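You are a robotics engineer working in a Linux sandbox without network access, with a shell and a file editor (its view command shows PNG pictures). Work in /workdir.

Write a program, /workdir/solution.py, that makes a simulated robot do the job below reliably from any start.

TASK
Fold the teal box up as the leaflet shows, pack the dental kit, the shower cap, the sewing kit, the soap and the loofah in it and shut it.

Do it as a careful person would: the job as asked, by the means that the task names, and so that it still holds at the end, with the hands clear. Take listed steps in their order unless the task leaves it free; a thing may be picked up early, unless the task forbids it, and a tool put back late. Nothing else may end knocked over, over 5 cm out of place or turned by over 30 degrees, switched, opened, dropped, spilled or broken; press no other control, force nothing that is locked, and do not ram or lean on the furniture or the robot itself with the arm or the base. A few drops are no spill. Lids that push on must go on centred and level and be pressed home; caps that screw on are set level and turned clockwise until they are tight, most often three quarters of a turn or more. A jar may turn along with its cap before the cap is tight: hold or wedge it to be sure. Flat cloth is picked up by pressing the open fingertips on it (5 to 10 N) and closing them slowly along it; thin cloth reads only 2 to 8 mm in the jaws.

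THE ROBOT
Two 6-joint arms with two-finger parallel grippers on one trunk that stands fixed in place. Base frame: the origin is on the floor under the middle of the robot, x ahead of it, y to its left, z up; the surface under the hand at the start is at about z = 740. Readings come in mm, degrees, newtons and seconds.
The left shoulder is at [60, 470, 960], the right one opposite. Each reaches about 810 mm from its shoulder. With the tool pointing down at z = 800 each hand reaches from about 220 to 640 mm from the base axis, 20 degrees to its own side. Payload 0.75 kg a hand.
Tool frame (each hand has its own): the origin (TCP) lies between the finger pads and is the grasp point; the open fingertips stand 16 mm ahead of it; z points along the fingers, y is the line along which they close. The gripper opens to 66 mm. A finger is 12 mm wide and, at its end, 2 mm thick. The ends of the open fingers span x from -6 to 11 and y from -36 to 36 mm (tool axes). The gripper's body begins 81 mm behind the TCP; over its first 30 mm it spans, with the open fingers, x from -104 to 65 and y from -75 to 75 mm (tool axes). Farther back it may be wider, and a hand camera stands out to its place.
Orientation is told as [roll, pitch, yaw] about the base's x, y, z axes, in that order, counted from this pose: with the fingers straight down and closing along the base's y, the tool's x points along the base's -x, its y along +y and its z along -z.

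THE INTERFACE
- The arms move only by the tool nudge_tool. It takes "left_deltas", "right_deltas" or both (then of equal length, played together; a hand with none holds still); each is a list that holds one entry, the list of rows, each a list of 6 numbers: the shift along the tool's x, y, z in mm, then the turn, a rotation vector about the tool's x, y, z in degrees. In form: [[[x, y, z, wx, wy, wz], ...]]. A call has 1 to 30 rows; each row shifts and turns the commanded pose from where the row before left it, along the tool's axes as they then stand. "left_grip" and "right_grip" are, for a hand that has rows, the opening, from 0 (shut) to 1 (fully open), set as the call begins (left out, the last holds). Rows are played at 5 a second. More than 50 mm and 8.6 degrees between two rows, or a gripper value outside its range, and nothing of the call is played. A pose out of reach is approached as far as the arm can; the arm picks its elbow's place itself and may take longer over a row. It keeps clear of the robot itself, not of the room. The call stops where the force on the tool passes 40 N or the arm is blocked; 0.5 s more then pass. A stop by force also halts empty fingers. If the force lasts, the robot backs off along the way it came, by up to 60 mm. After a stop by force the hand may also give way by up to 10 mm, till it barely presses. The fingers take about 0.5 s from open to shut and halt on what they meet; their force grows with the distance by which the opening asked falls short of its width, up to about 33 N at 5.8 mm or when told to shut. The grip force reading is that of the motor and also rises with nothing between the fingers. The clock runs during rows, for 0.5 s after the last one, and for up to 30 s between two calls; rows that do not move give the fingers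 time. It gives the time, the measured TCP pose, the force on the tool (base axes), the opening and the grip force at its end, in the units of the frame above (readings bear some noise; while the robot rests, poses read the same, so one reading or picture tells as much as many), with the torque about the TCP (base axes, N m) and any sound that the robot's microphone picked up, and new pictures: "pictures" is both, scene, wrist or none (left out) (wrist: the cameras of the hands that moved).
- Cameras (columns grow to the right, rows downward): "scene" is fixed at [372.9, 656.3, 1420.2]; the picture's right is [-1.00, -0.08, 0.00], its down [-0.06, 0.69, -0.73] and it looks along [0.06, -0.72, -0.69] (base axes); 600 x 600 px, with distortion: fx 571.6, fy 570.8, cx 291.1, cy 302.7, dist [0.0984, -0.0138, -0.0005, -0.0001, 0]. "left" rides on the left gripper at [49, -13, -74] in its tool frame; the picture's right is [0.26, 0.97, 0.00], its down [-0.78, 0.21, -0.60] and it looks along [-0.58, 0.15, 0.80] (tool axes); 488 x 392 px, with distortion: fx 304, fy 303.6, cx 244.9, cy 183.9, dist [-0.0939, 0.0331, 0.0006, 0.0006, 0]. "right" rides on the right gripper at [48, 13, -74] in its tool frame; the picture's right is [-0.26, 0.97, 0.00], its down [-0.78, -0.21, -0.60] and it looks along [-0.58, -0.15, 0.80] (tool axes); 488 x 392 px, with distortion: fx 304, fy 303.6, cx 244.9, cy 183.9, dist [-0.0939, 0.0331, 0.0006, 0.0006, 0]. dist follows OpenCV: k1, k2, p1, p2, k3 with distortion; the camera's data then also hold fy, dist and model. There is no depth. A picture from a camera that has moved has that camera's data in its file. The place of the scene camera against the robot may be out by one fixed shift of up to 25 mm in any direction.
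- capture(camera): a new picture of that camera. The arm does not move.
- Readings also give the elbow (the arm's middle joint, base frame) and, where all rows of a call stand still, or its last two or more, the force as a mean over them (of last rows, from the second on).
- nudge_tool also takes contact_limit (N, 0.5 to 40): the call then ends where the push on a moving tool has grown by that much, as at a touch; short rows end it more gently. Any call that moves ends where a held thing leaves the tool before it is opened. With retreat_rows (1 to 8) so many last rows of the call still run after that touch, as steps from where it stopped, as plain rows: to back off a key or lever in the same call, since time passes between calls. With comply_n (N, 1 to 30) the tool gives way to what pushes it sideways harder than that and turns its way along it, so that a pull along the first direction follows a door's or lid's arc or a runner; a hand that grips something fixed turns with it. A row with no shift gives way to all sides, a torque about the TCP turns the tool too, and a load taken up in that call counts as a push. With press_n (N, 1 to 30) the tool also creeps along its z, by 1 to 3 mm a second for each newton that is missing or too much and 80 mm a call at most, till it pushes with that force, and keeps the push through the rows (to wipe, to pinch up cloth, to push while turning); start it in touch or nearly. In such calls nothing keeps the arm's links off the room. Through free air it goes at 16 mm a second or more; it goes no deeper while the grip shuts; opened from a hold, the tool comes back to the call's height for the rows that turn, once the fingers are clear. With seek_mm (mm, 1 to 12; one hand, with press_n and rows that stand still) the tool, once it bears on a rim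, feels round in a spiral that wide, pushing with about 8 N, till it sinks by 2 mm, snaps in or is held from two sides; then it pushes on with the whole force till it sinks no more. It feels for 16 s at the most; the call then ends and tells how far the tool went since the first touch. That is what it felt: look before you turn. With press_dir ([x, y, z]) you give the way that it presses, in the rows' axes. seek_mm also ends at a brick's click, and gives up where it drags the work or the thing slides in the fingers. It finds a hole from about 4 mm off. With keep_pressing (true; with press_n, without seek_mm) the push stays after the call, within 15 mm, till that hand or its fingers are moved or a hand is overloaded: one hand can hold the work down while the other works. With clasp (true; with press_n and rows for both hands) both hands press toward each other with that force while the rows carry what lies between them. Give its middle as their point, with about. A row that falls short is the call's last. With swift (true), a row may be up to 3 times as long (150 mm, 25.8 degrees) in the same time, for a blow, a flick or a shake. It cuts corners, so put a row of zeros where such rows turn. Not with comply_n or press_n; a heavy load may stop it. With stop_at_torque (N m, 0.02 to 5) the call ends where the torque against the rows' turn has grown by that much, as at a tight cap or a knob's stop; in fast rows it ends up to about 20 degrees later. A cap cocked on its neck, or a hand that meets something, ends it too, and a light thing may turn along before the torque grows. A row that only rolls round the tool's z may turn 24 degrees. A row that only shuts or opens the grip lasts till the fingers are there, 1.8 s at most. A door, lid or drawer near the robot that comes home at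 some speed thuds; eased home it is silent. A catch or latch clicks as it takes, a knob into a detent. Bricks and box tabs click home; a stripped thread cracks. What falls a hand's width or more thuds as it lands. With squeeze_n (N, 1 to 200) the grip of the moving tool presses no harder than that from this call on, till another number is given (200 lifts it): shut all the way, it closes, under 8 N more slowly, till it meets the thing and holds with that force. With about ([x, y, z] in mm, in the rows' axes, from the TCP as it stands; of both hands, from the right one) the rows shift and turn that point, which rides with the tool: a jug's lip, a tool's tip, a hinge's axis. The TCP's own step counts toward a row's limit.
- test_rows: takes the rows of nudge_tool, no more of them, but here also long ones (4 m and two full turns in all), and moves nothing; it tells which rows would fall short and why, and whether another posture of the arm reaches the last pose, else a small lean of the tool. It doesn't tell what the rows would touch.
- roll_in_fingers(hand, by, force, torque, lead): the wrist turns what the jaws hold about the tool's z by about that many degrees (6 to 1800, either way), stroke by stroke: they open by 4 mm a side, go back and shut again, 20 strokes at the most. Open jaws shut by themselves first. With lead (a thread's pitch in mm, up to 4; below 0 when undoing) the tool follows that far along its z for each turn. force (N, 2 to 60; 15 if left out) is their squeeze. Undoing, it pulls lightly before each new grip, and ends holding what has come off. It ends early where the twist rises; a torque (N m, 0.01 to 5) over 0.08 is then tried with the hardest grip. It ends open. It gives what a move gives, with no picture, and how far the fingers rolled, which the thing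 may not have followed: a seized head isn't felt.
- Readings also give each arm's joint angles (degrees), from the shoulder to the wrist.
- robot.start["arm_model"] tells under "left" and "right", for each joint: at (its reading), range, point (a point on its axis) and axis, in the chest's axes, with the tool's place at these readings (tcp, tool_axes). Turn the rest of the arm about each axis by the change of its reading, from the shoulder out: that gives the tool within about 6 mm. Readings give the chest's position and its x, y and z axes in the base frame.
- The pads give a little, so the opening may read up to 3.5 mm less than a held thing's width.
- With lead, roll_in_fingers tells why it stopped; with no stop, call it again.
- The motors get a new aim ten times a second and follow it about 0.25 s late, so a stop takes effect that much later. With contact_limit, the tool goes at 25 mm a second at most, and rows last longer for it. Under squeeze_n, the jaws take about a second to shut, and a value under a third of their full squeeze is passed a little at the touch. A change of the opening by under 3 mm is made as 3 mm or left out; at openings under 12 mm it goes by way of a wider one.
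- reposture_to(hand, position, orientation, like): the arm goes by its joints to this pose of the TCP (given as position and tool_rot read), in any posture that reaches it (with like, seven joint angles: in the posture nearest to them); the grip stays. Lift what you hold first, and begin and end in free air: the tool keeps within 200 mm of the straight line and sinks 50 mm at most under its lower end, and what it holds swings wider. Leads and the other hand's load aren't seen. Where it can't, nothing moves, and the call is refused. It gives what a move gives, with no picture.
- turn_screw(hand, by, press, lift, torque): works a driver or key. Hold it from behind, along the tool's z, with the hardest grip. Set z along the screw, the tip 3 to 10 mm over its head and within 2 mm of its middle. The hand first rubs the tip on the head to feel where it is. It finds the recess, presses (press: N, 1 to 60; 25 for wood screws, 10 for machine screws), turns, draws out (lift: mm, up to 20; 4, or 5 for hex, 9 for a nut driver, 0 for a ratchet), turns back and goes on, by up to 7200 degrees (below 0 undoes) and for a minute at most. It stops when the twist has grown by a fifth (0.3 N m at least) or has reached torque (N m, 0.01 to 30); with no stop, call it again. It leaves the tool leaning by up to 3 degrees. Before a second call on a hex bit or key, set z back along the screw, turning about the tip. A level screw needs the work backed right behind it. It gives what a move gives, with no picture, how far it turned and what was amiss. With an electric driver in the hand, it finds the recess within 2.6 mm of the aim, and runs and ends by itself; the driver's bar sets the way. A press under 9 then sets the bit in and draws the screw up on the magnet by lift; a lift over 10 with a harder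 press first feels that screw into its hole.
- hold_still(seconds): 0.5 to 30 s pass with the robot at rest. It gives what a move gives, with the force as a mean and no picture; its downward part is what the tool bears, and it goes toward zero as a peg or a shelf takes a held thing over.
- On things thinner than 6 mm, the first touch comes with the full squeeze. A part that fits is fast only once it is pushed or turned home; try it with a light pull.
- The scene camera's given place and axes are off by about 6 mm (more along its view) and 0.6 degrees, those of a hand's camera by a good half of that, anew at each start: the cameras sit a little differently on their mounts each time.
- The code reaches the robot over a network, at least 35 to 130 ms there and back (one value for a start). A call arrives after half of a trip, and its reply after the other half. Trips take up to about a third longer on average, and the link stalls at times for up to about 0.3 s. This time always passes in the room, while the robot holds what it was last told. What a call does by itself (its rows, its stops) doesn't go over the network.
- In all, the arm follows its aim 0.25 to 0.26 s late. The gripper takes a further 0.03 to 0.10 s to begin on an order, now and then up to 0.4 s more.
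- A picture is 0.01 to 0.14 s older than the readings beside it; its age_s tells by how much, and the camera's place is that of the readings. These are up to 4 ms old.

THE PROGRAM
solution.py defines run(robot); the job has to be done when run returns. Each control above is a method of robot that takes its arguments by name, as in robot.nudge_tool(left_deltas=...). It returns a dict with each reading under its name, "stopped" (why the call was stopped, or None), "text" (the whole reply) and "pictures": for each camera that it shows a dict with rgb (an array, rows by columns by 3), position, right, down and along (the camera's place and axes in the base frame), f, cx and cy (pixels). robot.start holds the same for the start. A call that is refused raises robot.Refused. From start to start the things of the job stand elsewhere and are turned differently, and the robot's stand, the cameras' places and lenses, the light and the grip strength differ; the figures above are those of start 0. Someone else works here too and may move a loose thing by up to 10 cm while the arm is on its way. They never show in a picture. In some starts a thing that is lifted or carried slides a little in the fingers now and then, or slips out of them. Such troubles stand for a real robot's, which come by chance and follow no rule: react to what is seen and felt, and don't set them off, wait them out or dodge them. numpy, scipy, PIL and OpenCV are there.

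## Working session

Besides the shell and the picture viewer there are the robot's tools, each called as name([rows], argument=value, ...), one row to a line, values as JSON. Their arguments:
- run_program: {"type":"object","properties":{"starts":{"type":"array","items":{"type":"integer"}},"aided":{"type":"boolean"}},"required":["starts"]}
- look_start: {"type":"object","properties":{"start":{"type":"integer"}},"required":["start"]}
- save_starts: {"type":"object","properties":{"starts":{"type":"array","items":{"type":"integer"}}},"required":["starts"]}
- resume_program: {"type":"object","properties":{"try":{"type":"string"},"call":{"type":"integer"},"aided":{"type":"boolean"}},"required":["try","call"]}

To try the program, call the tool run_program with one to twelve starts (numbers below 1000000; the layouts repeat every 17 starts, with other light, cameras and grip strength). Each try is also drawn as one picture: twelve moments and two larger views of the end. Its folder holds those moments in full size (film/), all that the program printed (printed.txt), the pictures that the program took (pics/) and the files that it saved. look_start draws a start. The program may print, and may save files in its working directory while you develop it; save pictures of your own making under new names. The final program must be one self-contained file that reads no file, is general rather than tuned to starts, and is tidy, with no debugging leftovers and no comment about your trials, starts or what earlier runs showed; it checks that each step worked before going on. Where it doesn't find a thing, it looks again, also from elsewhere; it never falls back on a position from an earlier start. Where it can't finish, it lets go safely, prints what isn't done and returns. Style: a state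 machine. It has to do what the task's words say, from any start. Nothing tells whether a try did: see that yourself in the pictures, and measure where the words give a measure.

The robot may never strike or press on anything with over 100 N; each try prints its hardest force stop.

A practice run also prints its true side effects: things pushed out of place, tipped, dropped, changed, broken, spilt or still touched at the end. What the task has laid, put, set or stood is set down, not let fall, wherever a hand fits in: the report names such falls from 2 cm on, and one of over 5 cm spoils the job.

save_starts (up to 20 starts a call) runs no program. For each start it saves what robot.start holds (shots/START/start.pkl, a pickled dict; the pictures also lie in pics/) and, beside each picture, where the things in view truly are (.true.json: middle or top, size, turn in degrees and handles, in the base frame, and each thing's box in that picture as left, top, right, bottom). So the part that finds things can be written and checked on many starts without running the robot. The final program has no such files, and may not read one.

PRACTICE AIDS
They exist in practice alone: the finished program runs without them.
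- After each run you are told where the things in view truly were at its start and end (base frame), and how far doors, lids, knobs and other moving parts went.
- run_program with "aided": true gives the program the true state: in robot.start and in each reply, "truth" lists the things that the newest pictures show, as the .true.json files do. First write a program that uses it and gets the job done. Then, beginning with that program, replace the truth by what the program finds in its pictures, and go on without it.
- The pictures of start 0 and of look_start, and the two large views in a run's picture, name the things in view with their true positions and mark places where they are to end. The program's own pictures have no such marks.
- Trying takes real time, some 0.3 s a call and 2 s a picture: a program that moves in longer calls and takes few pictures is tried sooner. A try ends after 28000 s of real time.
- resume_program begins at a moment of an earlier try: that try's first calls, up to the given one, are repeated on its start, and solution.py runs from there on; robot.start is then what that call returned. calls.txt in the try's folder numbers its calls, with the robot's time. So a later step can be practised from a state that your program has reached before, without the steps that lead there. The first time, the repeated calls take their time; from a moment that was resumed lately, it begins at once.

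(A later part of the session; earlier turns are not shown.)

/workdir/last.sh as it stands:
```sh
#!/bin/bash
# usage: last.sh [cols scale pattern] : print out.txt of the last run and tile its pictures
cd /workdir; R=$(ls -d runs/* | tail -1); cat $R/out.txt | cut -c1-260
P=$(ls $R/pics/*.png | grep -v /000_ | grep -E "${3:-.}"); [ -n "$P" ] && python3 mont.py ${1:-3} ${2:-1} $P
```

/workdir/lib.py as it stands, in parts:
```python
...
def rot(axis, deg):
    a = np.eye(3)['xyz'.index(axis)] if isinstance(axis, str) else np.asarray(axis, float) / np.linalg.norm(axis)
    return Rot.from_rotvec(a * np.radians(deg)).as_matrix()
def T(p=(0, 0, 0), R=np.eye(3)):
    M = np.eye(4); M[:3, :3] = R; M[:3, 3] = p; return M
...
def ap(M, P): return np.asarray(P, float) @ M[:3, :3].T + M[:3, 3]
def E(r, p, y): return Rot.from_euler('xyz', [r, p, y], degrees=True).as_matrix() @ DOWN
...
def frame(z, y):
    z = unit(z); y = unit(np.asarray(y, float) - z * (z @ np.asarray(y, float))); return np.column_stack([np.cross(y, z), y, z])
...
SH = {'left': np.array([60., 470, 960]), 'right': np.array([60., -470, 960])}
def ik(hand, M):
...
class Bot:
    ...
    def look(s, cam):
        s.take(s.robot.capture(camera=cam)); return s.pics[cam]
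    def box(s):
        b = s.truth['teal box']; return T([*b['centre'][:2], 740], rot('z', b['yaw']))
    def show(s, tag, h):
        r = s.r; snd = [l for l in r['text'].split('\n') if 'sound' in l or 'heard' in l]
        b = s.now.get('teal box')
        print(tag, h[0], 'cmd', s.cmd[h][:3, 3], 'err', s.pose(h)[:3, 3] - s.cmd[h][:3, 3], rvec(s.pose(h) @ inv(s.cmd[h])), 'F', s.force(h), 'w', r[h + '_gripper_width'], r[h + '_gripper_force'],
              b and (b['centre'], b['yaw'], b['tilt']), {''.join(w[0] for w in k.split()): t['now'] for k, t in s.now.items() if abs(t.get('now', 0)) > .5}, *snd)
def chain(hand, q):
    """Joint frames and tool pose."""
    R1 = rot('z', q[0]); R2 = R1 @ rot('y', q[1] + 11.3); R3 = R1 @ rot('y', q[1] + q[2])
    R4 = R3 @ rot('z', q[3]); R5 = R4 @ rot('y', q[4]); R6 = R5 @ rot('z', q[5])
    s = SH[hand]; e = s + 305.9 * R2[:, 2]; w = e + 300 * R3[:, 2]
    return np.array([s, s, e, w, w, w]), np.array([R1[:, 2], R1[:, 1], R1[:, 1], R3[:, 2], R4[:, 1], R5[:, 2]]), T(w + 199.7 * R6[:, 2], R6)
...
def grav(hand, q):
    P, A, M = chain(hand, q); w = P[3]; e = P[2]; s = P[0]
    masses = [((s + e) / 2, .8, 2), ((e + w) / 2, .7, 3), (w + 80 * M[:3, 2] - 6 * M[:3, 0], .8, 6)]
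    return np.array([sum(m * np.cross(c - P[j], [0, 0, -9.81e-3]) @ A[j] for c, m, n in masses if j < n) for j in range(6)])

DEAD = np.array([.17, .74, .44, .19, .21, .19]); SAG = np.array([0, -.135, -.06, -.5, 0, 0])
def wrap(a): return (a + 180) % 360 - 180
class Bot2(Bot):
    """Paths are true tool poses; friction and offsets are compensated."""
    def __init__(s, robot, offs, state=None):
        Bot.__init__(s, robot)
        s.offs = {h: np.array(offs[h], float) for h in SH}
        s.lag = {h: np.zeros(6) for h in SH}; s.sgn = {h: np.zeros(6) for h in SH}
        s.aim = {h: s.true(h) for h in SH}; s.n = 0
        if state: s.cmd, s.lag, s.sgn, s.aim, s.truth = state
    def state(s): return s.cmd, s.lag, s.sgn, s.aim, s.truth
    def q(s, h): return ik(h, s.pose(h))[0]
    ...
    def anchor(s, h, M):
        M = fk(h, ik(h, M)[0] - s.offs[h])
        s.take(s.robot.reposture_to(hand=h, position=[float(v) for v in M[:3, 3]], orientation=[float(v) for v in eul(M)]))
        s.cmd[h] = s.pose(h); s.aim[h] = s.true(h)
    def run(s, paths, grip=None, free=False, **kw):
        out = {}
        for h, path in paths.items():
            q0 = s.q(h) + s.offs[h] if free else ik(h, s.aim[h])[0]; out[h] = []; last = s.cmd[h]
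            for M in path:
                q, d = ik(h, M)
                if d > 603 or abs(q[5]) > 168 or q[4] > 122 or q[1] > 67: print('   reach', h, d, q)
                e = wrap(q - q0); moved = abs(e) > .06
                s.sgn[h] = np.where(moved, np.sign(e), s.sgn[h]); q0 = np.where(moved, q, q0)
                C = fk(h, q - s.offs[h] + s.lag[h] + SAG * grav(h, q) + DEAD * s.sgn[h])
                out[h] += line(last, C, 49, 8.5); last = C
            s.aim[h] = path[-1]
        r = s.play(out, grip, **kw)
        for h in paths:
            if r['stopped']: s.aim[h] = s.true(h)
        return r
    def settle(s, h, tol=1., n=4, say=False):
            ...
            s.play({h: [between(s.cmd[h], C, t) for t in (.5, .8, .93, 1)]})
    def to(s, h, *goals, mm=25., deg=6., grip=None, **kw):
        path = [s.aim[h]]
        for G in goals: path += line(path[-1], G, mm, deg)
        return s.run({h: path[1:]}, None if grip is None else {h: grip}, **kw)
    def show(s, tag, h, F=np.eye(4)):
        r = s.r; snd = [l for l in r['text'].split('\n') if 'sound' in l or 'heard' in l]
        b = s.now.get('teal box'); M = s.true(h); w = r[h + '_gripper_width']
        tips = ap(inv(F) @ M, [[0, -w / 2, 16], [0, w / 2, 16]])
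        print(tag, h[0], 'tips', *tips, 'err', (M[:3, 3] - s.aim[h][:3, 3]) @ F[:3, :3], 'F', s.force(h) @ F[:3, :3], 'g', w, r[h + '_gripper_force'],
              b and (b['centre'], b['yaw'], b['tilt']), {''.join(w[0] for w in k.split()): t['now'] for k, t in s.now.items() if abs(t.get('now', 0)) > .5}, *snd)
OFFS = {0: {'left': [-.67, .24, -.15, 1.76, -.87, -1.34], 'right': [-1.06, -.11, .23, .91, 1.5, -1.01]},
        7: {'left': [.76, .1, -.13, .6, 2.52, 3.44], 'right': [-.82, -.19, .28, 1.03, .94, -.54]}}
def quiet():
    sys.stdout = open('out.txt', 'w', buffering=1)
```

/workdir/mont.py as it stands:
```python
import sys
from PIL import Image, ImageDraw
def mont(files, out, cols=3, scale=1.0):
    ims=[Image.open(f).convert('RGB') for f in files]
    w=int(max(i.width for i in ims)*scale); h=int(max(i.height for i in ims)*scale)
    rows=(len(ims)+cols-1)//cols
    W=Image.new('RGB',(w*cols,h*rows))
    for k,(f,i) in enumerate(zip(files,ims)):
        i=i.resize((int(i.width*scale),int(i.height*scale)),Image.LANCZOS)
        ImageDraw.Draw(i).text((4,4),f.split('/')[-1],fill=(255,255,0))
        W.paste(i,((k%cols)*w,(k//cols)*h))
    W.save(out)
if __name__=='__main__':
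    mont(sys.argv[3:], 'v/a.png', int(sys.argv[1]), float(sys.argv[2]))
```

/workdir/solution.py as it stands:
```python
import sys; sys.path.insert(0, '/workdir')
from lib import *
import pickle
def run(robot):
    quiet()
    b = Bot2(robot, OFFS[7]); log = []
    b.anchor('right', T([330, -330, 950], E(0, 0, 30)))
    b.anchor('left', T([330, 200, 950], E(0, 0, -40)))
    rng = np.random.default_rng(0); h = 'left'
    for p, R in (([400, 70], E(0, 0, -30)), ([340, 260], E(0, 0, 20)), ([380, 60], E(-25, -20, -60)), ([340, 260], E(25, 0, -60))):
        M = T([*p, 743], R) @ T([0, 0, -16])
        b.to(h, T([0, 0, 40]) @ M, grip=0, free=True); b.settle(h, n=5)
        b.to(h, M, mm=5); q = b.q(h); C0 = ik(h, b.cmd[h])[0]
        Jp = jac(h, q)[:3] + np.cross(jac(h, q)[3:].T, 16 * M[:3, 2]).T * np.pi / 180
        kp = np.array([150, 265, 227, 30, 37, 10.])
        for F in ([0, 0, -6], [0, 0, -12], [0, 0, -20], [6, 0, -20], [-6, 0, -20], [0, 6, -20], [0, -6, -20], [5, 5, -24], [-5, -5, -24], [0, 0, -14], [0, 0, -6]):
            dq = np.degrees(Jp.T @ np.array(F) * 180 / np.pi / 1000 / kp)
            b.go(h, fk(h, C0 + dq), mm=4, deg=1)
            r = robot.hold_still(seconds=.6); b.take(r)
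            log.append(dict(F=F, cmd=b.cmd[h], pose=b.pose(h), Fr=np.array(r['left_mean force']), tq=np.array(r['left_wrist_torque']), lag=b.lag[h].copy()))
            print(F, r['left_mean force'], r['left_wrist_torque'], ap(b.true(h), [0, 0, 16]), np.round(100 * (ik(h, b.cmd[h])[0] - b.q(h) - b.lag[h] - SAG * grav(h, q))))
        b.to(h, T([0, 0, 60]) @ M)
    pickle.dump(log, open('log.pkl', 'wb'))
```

```bash
cd /workdir; python3 - <<'EOF'
s=open('/workdir/lib.py').read()
s=s.replace("""            for M in path:
                q, d = ik(h, M)
""","""            w0 = s.load[h]; w1 = np.array((push or {}).get(h, w0), float); s.load[h] = w1
            for i, M in enumerate(path):
                q, d = ik(h, M)
                w = w0 + (w1 - w0) * (i + 1) / len(path); P, A, _ = chain(h, q)
                flex = np.cross(A, ap(M, w[3:]) - P) @ w[:3] / 1000 / KP
""").replace("SAG * grav(h, q) + DEAD * s.sgn[h])\n                out","SAG * grav(h, q) + DEAD * s.sgn[h] + flex)\n                out")
s=s.replace("def run(s, paths, grip=None, free=False, **kw):","def run(s, paths, grip=None, free=False, push=None, **kw):")
s=s.replace("s.n = 0\n","s.n = 0; s.load = {h: np.array([0, 0, 0, 0, 0, 16.]) for h in SH}\n")
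s=s.replace("s.aim, s.truth = state","s.aim, s.truth, s.load = state").replace("s.aim, s.truth\n","s.aim, s.truth, s.load\n")
s=s.replace("def to(s, h, *goals, mm=25., deg=6., grip=None, **kw):","def to(s, h, *goals, mm=25., deg=6., grip=None, push=None, n=1, **kw):")
s=s.replace("        return s.run({h: path[1:]}, None if grip is None else {h: grip}, **kw)","        path += [path[-1]] * (n + 1 - len(path))\n        return s.run({h: path[1:]}, None if grip is None else {h: grip}, push=None if push is None else {h: push}, **kw)")
s=s.replace("def wrap(a)","KP = np.radians([90, 255, 250, 45, 70, 20])\ndef wrap(a)")
open('/workdir/lib.py','w').write(s)
s='''import sys; sys.path.insert(0, '/workdir')
from lib import *
def run(robot):
    quiet()
    b = Bot2(robot, OFFS[7]); B = b.box(); h = 'left'
    F = B @ T([97, 225, 0])
    def tool(u, w, lean, width, v=0):
        R = rot('y', -lean) @ frame([0, 0, -1], [1, 0, 0])
        return F @ T([u, v, w], R) @ T([0, width / 2, -16])
    b.anchor('right', T([330, -330, 950], E(0, 0, 30)))
    b.anchor('left', T([330, 200, 950], E(0, 0, -40)))
    b.to('right', T([360, 60, 900], rot('z', 90) @ E(0, -35, 0)), free=True)
    b.to(h, tool(-15, 40, -3, 60), grip=60 / 66, free=True); b.settle(h, n=5); b.show('', h, F)
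    b.to(h, tool(-15, 10, -3, 60), mm=4)
    b.to(h, tool(-15, 3, -3, 60), mm=2); b.show('down', h, F)
    b.to(h, tool(-15, 3, -3, 60), n=3, push=[0, 0, -12, 0, -28, 16]); b.show('press', h, F)
    b.to(h, tool(-15, 3, -3, 55), n=4, grip=0, squeeze_n=5); b.show('close', h, F)
    b.to(h, tool(-15, 3, -3, 55), n=2); b.show('close', h, F)
    for lean in (1, 4, 8, 15, 25, 35):
        b.to(h, tool(-15, 3, lean, 55), deg=2); b.show('lean', h, F)
    b.look('left'); b.look('right'); b.show('', h, F)
    b.to(h, tool(-15, 3, 35, 66), grip=1); b.show('open', h, F)
    b.to(h, tool(-15, 3, 35, 66), n=5); b.show('open', h, F)
    b.to(h, tool(-35, 20, 35, 66), tool(-35, 70, 35, 66), mm=10, push=[0, 0, 0, 0, 0, 16]); b.show('up', h, F)
    b.look('left'); b.show('', h, F)
'''
open('/workdir/solution.py','w').write(s)
EOF
```

```text
(no output)
```

run_program(starts=[7], aided=true)

```text
start 7: the program ran to its end; ended at 37 s after 26 calls; force stops 0; side effects: none; picture: runs/014_start7/film.png
truly, at the start (base frame, mm): teal box middle [379.0, 50.0, 741.0], turned 11.0 degrees; dental kit middle [334.0, -379.0, 758.0], turned 101.0 degrees; teal box inside top [379.0, 52.0, 743.0], turned 11.0 degrees; shower cap middle [424.0, -411.0, 758.0], turned 101.0 degrees; sewing kit middle [406.0, -317.0, 756.0], turned 101.0 degrees; soap middle [510.0, -395.0, 757.0], turned 101.0 degrees; loofah middle [492.0, -300.0, 759.0], turned 101.0 degrees; teal box left front ear middle [277.0, -85.0, 741.0], turned to -0.0 degrees (shut 90.0, open 0.0); teal box left side middle [255.0, 25.0, 741.0], turned to 0.0 degrees (shut 90.0, open 0.0); teal box front wall middle [402.0, -60.0, 741.0], turned to -0.0 degrees (shut 90.0, open 0.0); teal box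 wall top middle [407.0, -88.0, 741.0], turned to -0.0 degrees (shut 90.0, open 0.0); teal box inner wall middle [413.0, -116.0, 741.0], turned to -0.0 degrees (shut 90.0, open 0.0); teal box left back ear middle [233.0, 135.0, 741.0], turned to 0.0 degrees (shut 90.0, open 0.0); teal box back wall middle [357.0, 160.0, 741.0], turned to -0.0 degrees (shut 90.0, open 0.0); teal box right front ear middle [526.0, -35.0, 741.0], turned to -0.0 degrees (shut 90.0, open 0.0); teal box right side middle [504.0, 75.0, 741.0], turned to 0.0 degrees (shut 90.0, open 0.0)
truly, at the end (base frame, mm): teal box middle [377.0, 50.0, 741.0], turned 12.0 degrees; dental kit middle [334.0, -379.0, 758.0], turned 101.0 degrees; teal box inside top [377.0, 51.0, 743.0], turned 12.0 degrees; shower cap middle [424.0, -411.0, 758.0], turned 101.0 degrees; sewing kit middle [406.0, -317.0, 756.0], turned 101.0 degrees; soap middle [510.0, -395.0, 757.0], turned 101.0 degrees; loofah middle [492.0, -300.0, 759.0], turned 101.0 degrees; teal box right lid wing middle [443.0, 292.0, 742.0], turned to 0.1 degrees (shut 90.0, open 0.0); teal box lid middle [330.0, 264.0, 741.0], turned to -0.0 degrees (shut 90.0, open 0.0); teal box right back ear middle [477.0, 186.0, 742.0], turned to 0.0 degrees (shut 90.0, open 0.0); teal box back wall middle [353.0, 159.0, 741.0], turned to -0.0 degrees (shut 90.0, open 0.0); teal box lid flap middle [308.0, 364.0, 742.0], turned to 0.0 degrees (shut 90.0, open 0.0); teal box left side middle [253.0, 22.0, 742.0], turned to 0.0 degrees (shut 90.0, open 0.0); teal box front wall middle [401.0, -60.0, 742.0], turned to 0.0 degrees (shut 90.0, open 0.0); teal box right side middle [501.0, 77.0, 742.0], turned to 0.0 degrees (shut 90.0, open 0.0); teal box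 left back ear middle [229.0, 132.0, 742.0], turned to 0.0 degrees (shut 90.0, open 0.0)
truly, parts that move: teal box left front ear turns from 90 (shut) to 0 (open) degrees: -0 at the start, -0 to -0 on the way, -0 at the end; teal box left side turns from 90 (shut) to 0 (open) degrees: 0 at the start, 0 to 0 on the way, 0 at the end; teal box front wall turns from 90 (shut) to 0 (open) degrees: -0 at the start, -0 to -0 on the way, 0 at the end; teal box wall top turns from 90 (shut) to 0 (open) degrees: -0 at the start, -0 to -0 on the way, -0 at the end; teal box inner wall turns from 90 (shut) to 0 (open) degrees: -0 at the start, -0 to -0 on the way, -0 at the end; teal box left back ear turns from 90 (shut) to 0 (open) degrees: 0 at the start, 0 to 0 on the way, 0 at the end; teal box back wall turns from 90 (shut) to 0 (open) degrees: -0 at the start, -0 to -0 on the way, -0 at the end; teal box right front ear turns from 90 (shut) to 0 (open) degrees: -0 at the start, -0 to -0 on the way, -0 at the end
```

```bash
/workdir/last.sh 3 0.9
```

```text
 l tips [-16.6  -0.3  39.4] [43.3 -0.1 36.1] err [-1.6 -0.2 -0.7] F [ 1.8 -1.2  1.8] g 60.0 0.0 ([379.0, 50.0, 741.0], 11.0, 0) {}
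down l tips [-15.8  -1.2   3.8] [44.1 -1.   0.4] err [-0.8 -1.1  0.7] F [ 1.1 -0.4  2.9] g 60.0 0.0 ([379.0, 50.0, 741.0], 11.0, 0) {}
press l tips [-14.7  -1.    2.7] [44.2 -0.9 -0.3] err [-0.3 -0.9 -0.3] F [ 1.4 -1.  18.6] g 59.0 0.2 ([379.0, 50.0, 741.0], 11.0, 0) {}
close l tips [-13.3  -0.8   3.1] [37.8 -0.5  0.7] err [-0.3 -0.5  0.4] F [ 2.6 -2.1  3.5] g 51.2 4.4 ([379.0, 51.0, 742.0], 11.0, 0) {}
close l tips [-11.5  -0.2   3.1] [35.9  0.1  0.8] err [-0.3 -0.   0.4] F [ 3.8 -2.3  4.8] g 47.5 3.5 ([378.0, 51.0, 742.0], 12.0, 0) {}
lean l tips [-11.1  -0.    3. ] [36.1  0.3  3.8] err [ 0.   0.2 -0.1] F [ 6.6 -4.5  4.9] g 47.2 3.5 ([378.0, 51.0, 742.0], 12.0, 0) {'rlw': 4.3}
lean l tips [-9.5 -0.3  3.1] [26.9 -0.4  5.5] err [-3.6 -0.4 -0.6] F [ 1.2 -1.5  4.1] g 36.5 1.2 ([379.0, 51.0, 742.0], 11.0, 0) {'rlw': 0.8}
lean l tips [6.6 1.4 4.1] [6.6 1.4 4.1] err [-5.5  1.3 -2.7] F [-0.7 -0.4  1.1] g 0.0 0.5 ([382.0, 53.0, 742.0], 11.0, 0) {'rlw': 0.8}
lean l tips [6.4 3.3 3.6] [6.4 3.3 3.6] err [-4.8  3.1 -6.4] F [ 5.5 -5.1 -2.4] g 0.0 0.9 ([382.0, 53.0, 742.0], 11.0, 0) {}
lean l tips [4.1 3.9 6. ] [4.1 3.9 6. ] err [-5.5  3.7 -8.5] F [ 4.6 -4.  -5. ] g 0.0 1.1 ([382.0, 53.0, 742.0], 11.0, 0) {}
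lean l tips [0.7 2.5 9. ] [0.7 2.5 9. ] err [-6.5  2.4 -9.6] F [ 1.9 -1.2  2.4] g 0.0 0.3 ([382.0, 53.0, 742.0], 11.0, 0) {}
 l tips [0.7 2.5 9. ] [0.7 2.5 9. ] err [-6.5  2.4 -9.6] F [ 1.9 -1.2  2.4] g 0.0 0.3 ([382.0, 53.0, 742.0], 11.0, 0) {}
open l tips [-12.5   2.    4.3] [40.8  2.4 41.2] err [2.2 2.3 0.8] F [-0.3  2.8  4.5] g 64.8 0.1 ([379.0, 51.0, 742.0], 12.0, 0) {}
open l tips [-12.5   2.    4.3] [40.8  2.4 41.2] err [2.2 2.3 0.8] F [0.1 3.1 3.2] g 64.8 0.0 ([379.0, 51.0, 742.0], 12.0, 0) {}
up l tips [-33.3  -0.8  73.1] [ 20.3  -0.6 111.3] err [ 1.4 -0.6  3.2] F [ 0.6  0.4 -5.3] g 65.8 0.0 ([377.0, 50.0, 741.0], 12.0, 0) {}
 l tips [-33.3  -0.8  73.1] [ 20.3  -0.6 111.3] err [ 1.4 -0.6  3.2] F [ 0.6  0.4 -5.3] g 65.8 0.0 ([377.0, 50.0, 741.0], 12.0, 0) {}
```

View /workdir/v/a.png

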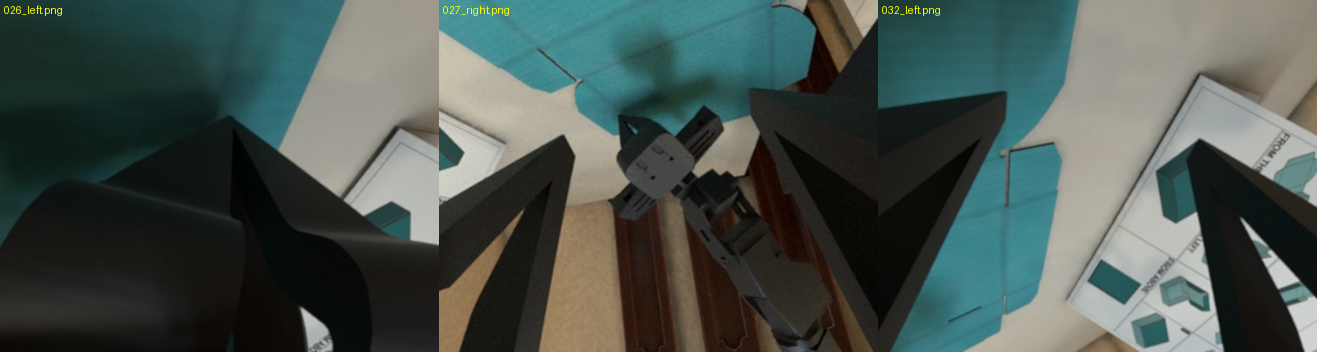

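```bash
cd /workdir && cat lib.py && cat solution.py && cat last.sh && ls
```

```text
import os, sys, json, time
import numpy as np, cv2
from scipy.spatial.transform import Rotation as Rot
np.set_printoptions(precision=1, suppress=True, linewidth=200)
DOWN = np.diag([-1., 1., -1.])
def rot(axis, deg):
    a = np.eye(3)['xyz'.index(axis)] if isinstance(axis, str) else np.asarray(axis, float) / np.linalg.norm(axis)
    return Rot.from_rotvec(a * np.radians(deg)).as_matrix()
def T(p=(0, 0, 0), R=np.eye(3)):
    M = np.eye(4); M[:3, :3] = R; M[:3, 3] = p; return M
def inv(M): return T(-M[:3, :3].T @ M[:3, 3], M[:3, :3].T)
def ap(M, P): return np.asarray(P, float) @ M[:3, :3].T + M[:3, 3]
def E(r, p, y): return Rot.from_euler('xyz', [r, p, y], degrees=True).as_matrix() @ DOWN
def eul(M): return Rot.from_matrix(M[:3, :3] @ DOWN).as_euler('xyz', degrees=True)
def unit(v): v = np.asarray(v, float); return v / np.linalg.norm(v)
def rvec(R): return np.degrees(Rot.from_matrix(R[:3, :3]).as_rotvec())
def frame(z, y):
    z = unit(z); y = unit(np.asarray(y, float) - z * (z @ np.asarray(y, float))); return np.column_stack([np.cross(y, z), y, z])
def between(A, B, t):
    return T(A[:3, 3] + t * (B[:3, 3] - A[:3, 3]), A[:3, :3] @ Rot.from_rotvec(np.radians(rvec(A[:3, :3].T @ B[:3, :3])) * t).as_matrix())
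def line(A, B, mm=30., deg=8.):
    n = max(1, int(np.ceil(max(np.linalg.norm(B[:3, 3] - A[:3, 3]) / mm, np.linalg.norm(rvec(A[:3, :3].T @ B[:3, :3])) / deg) - 1e-9)))
    return [between(A, B, (i + 1) / n) for i in range(n)]
SH = {'left': np.array([60., 470, 960]), 'right': np.array([60., -470, 960])}
def ik(hand, M):
    w = M[:3, 3] - 199.7 * M[:3, 2] - SH[hand]
    head = np.arctan2(w[1], w[0]); r = np.hypot(w[0], w[1]); d = np.hypot(r, w[2])
    dd = min(d, 605.8)
    bend = np.arccos((dd * dd - 305.9 ** 2 - 300 ** 2) / (2 * 305.9 * 300))
    up = np.arctan2(r, w[2]) - np.arctan2(300 * np.sin(bend), 305.9 + 300 * np.cos(bend))
    F = rot('z', np.degrees(head)) @ rot('y', np.degrees(up + bend))
    a, b, c = Rot.from_matrix(F.T @ M[:3, :3]).as_euler('ZYZ', degrees=True)
    return np.array([np.degrees(head), np.degrees(up) - 11.3, np.degrees(bend) + 11.3, a, b, c]), d
class Bot:
    def __init__(s, robot, cmd=None):
        s.robot = robot; s.r = robot.start; s.truth = {}; s.pics = {}; s.take(robot.start)
        s.cmd = cmd or {h: s.pose(h) for h in SH}
    def take(s, r):
        if 'left_position' in r: s.r = r
        odd = [l for l in r['text'].split('\n') if not l.startswith(('left_', 'right_', 'time', 'chest', 'pictures', 'truth', 'stops so far')) and 'joints allow' not in l and l != 'taken']
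        if odd: print('   >>', ' | '.join(odd)[:300])
        s.pics.update(r.get('pictures') or {})
        s.now = {t['name'].replace('teal box ', ''): t for t in r.get('truth') or []}
        s.truth.update(s.now)
        return r
    def pose(s, h): return T(s.r[h + '_position'], E(*s.r[h + '_tool_rot']))
    def force(s, h): return np.array(s.r[h + '_wrist_force'])
    def play(s, paths, grip=None, **kw):
        n = max(map(len, paths.values()))
        for i in range(0, n, 30):
            args = dict(kw); ends = {}
            if i + 30 < n: args.pop('pictures', None)
            for h, path in paths.items():
                path = (list(path) + [path[-1]] * (n - len(path)))[i:i + 30]
                A = s.cmd[h]; rows = []
                for B in path:
                    d = inv(A) @ B; rows.append([float(v) for v in (*d[:3, 3], *rvec(d))]); A = B
                args[h + '_deltas'] = [rows]; ends[h] = A
                if grip and h in grip: args[h + '_grip'] = float(grip[h])
            r = s.take(s.robot.nudge_tool(**args))
            s.cmd.update(ends)
            if r['stopped'] or 'out of reach' in r['text']:
                print('   !!', r['stopped'], [l for l in r['text'].split('\n') if 'reach' in l])
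                for h in paths: s.cmd[h] = s.pose(h)
                break
        return r
    def go(s, h, *goals, mm=30., deg=8., grip=None, **kw):
        path = [s.cmd[h]]
        for G in goals: path += line(path[-1], G, mm, deg)
        return s.play({h: path[1:]}, None if grip is None else {h: grip}, **kw)
    def by(s, h, d, **kw):
        return s.go(h, T(d) @ s.cmd[h], **kw)
    def look(s, cam):
        s.take(s.robot.capture(camera=cam)); return s.pics[cam]
    def box(s):
        b = s.truth['teal box']; return T([*b['centre'][:2], 740], rot('z', b['yaw']))
    def show(s, tag, h):
        r = s.r; snd = [l for l in r['text'].split('\n') if 'sound' in l or 'heard' in l]
        b = s.now.get('teal box')
        print(tag, h[0], 'cmd', s.cmd[h][:3, 3], 'err', s.pose(h)[:3, 3] - s.cmd[h][:3, 3], rvec(s.pose(h) @ inv(s.cmd[h])), 'F', s.force(h), 'w', r[h + '_gripper_width'], r[h + '_gripper_force'],
              b and (b['centre'], b['yaw'], b['tilt']), {''.join(w[0] for w in k.split()): t['now'] for k, t in s.now.items() if abs(t.get('now', 0)) > .5}, *snd)
def chain(hand, q):
    """Joint frames and tool pose."""
    R1 = rot('z', q[0]); R2 = R1 @ rot('y', q[1] + 11.3); R3 = R1 @ rot('y', q[1] + q[2])
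    R4 = R3 @ rot('z', q[3]); R5 = R4 @ rot('y', q[4]); R6 = R5 @ rot('z', q[5])
    s = SH[hand]; e = s + 305.9 * R2[:, 2]; w = e + 300 * R3[:, 2]
    return np.array([s, s, e, w, w, w]), np.array([R1[:, 2], R1[:, 1], R1[:, 1], R3[:, 2], R4[:, 1], R5[:, 2]]), T(w + 199.7 * R6[:, 2], R6)
def fk(hand, q): return chain(hand, q)[2]
def jac(hand, q):
    P, A, M = chain(hand, q); return np.vstack([np.cross(A, M[:3, 3] - P).T * np.pi / 180, A.T])
def grav(hand, q):
    P, A, M = chain(hand, q); w = P[3]; e = P[2]; s = P[0]
    masses = [((s + e) / 2, .8, 2), ((e + w) / 2, .7, 3), (w + 80 * M[:3, 2] - 6 * M[:3, 0], .8, 6)]
    return np.array([sum(m * np.cross(c - P[j], [0, 0, -9.81e-3]) @ A[j] for c, m, n in masses if j < n) for j in range(6)])

DEAD = np.array([.17, .74, .44, .19, .21, .19]); SAG = np.array([0, -.135, -.06, -.5, 0, 0])
KP = np.radians([90, 255, 250, 45, 70, 20])
def wrap(a): return (a + 180) % 360 - 180
class Bot2(Bot):
    """Paths are true tool poses; friction and offsets are compensated."""
    def __init__(s, robot, offs, state=None):
        Bot.__init__(s, robot)
        s.offs = {h: np.array(offs[h], float) for h in SH}
        s.lag = {h: np.zeros(6) for h in SH}; s.sgn = {h: np.zeros(6) for h in SH}
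        s.aim = {h: s.true(h) for h in SH}; s.n = 0; s.load = {h: np.array([0, 0, 0, 0, 0, 16.]) for h in SH}
        if state: s.cmd, s.lag, s.sgn, s.aim, s.truth, s.load = state
    def state(s): return s.cmd, s.lag, s.sgn, s.aim, s.truth, s.load
    def q(s, h): return ik(h, s.pose(h))[0]
    def true(s, h): return fk(h, s.q(h) + s.offs[h])
    def anchor(s, h, M):
        M = fk(h, ik(h, M)[0] - s.offs[h])
        s.take(s.robot.reposture_to(hand=h, position=[float(v) for v in M[:3, 3]], orientation=[float(v) for v in eul(M)]))
        s.cmd[h] = s.pose(h); s.aim[h] = s.true(h)
    def run(s, paths, grip=None, free=False, push=None, **kw):
        out = {}
        for h, path in paths.items():
            q0 = s.q(h) + s.offs[h] if free else ik(h, s.aim[h])[0]; out[h] = []; last = s.cmd[h]
            w0 = s.load[h]; w1 = np.array((push or {}).get(h, w0), float); s.load[h] = w1
            for i, M in enumerate(path):
                q, d = ik(h, M)
                w = w0 + (w1 - w0) * (i + 1) / len(path); P, A, _ = chain(h, q)
                flex = np.cross(A, ap(M, w[3:]) - P) @ w[:3] / 1000 / KP
                if d > 603 or abs(q[5]) > 168 or q[4] > 122 or q[1] > 67: print('   reach', h, d, q)
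                e = wrap(q - q0); moved = abs(e) > .06
                s.sgn[h] = np.where(moved, np.sign(e), s.sgn[h]); q0 = np.where(moved, q, q0)
                C = fk(h, q - s.offs[h] + s.lag[h] + SAG * grav(h, q) + DEAD * s.sgn[h] + flex)
                out[h] += line(last, C, 49, 8.5); last = C
            s.aim[h] = path[-1]
        r = s.play(out, grip, **kw)
        for h in paths:
            if r['stopped']: s.aim[h] = s.true(h)
        return r
    def settle(s, h, tol=1., n=4, say=False):
        for i in range(n):
            e = s.true(h)[:3, 3] - s.aim[h][:3, 3]
            if say: print('   settle', e, np.round(wrap(s.q(h) + s.offs[h] - ik(h, s.aim[h])[0]) * 100).astype(int), s.sgn[h])
            if np.linalg.norm(e) < tol: break
            q0 = s.q(h); want = ik(h, s.aim[h])[0] - s.offs[h]; e = wrap(want - q0)
            s.lag[h] += .7 * e * (e * s.sgn[h] > 0) * (i > 0)
            s.sgn[h] = np.where(abs(e) > .07, np.sign(e), s.sgn[h])
            C = fk(h, want + s.lag[h] + SAG * grav(h, want) + DEAD * s.sgn[h])
            s.play({h: [between(s.cmd[h], C, t) for t in (.5, .8, .93, 1)]})
    def to(s, h, *goals, mm=25., deg=6., grip=None, push=None, n=1, **kw):
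        path = [s.aim[h]]
        for G in goals: path += line(path[-1], G, mm, deg)
        path += [path[-1]] * (n + 1 - len(path))
        return s.run({h: path[1:]}, None if grip is None else {h: grip}, push=None if push is None else {h: push}, **kw)
    def show(s, tag, h, F=np.eye(4)):
        r = s.r; snd = [l for l in r['text'].split('\n') if 'sound' in l or 'heard' in l]
        b = s.now.get('teal box'); M = s.true(h); w = r[h + '_gripper_width']
        tips = ap(inv(F) @ M, [[0, -w / 2, 16], [0, w / 2, 16]])
        print(tag, h[0], 'tips', *tips, 'err', (M[:3, 3] - s.aim[h][:3, 3]) @ F[:3, :3], 'F', s.force(h) @ F[:3, :3], 'g', w, r[h + '_gripper_force'],
              b and (b['centre'], b['yaw'], b['tilt']), {''.join(w[0] for w in k.split()): t['now'] for k, t in s.now.items() if abs(t.get('now', 0)) > .5}, *snd)
OFFS = {0: {'left': [-.67, .24, -.15, 1.76, -.87, -1.34], 'right': [-1.06, -.11, .23, .91, 1.5, -1.01]},
        7: {'left': [.76, .1, -.13, .6, 2.52, 3.44], 'right': [-.82, -.19, .28, 1.03, .94, -.54]}}
def quiet():
    sys.stdout = open('out.txt', 'w', buffering=1)
import sys; sys.path.insert(0, '/workdir')
from lib import *
def run(robot):
    quiet()
    b = Bot2(robot, OFFS[7]); B = b.box(); h = 'left'
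    F = B @ T([97, 225, 0])
    def tool(u, w, lean, width, v=0):
        R = rot('y', -lean) @ frame([0, 0, -1], [1, 0, 0])
        return F @ T([u, v, w], R) @ T([0, width / 2, -16])
    b.anchor('right', T([330, -330, 950], E(0, 0, 30)))
    b.anchor('left', T([330, 200, 950], E(0, 0, -40)))
    b.to('right', T([360, 60, 900], rot('z', 90) @ E(0, -35, 0)), free=True)
    b.to(h, tool(-15, 40, -3, 60), grip=60 / 66, free=True); b.settle(h, n=5); b.show('', h, F)
    b.to(h, tool(-15, 10, -3, 60), mm=4)
    b.to(h, tool(-15, 3, -3, 60), mm=2); b.show('down', h, F)
    b.to(h, tool(-15, 3, -3, 60), n=3, push=[0, 0, -12, 0, -28, 16]); b.show('press', h, F)
    b.to(h, tool(-15, 3, -3, 55), n=4, grip=0, squeeze_n=5); b.show('close', h, F)
    b.to(h, tool(-15, 3, -3, 55), n=2); b.show('close', h, F)
    for lean in (1, 4, 8, 15, 25, 35):
        b.to(h, tool(-15, 3, lean, 55), deg=2); b.show('lean', h, F)
    b.look('left'); b.look('right'); b.show('', h, F)
    b.to(h, tool(-15, 3, 35, 66), grip=1); b.show('open', h, F)
    b.to(h, tool(-15, 3, 35, 66), n=5); b.show('open', h, F)
    b.to(h, tool(-35, 20, 35, 66), tool(-35, 70, 35, 66), mm=10, push=[0, 0, 0, 0, 0, 16]); b.show('up', h, F)
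    b.look('left'); b.show('', h, F)
#!/bin/bash
# usage: last.sh [cols scale pattern] : print out.txt of the last run and tile its pictures
cd /workdir; R=$(ls -d runs/* | tail -1); cat $R/out.txt | cut -c1-260
P=$(ls $R/pics/*.png | grep -v /000_ | grep -E "${3:-.}"); [ -n "$P" ] && python3 mont.py ${1:-3} ${2:-1} $P
__pycache__
an1.py
an2.py
an3.py
an4.py
dv.py
fit2.pkl
last.sh
lib.py
mont.py
pics
runs
shots
solution.py
start0
v
```

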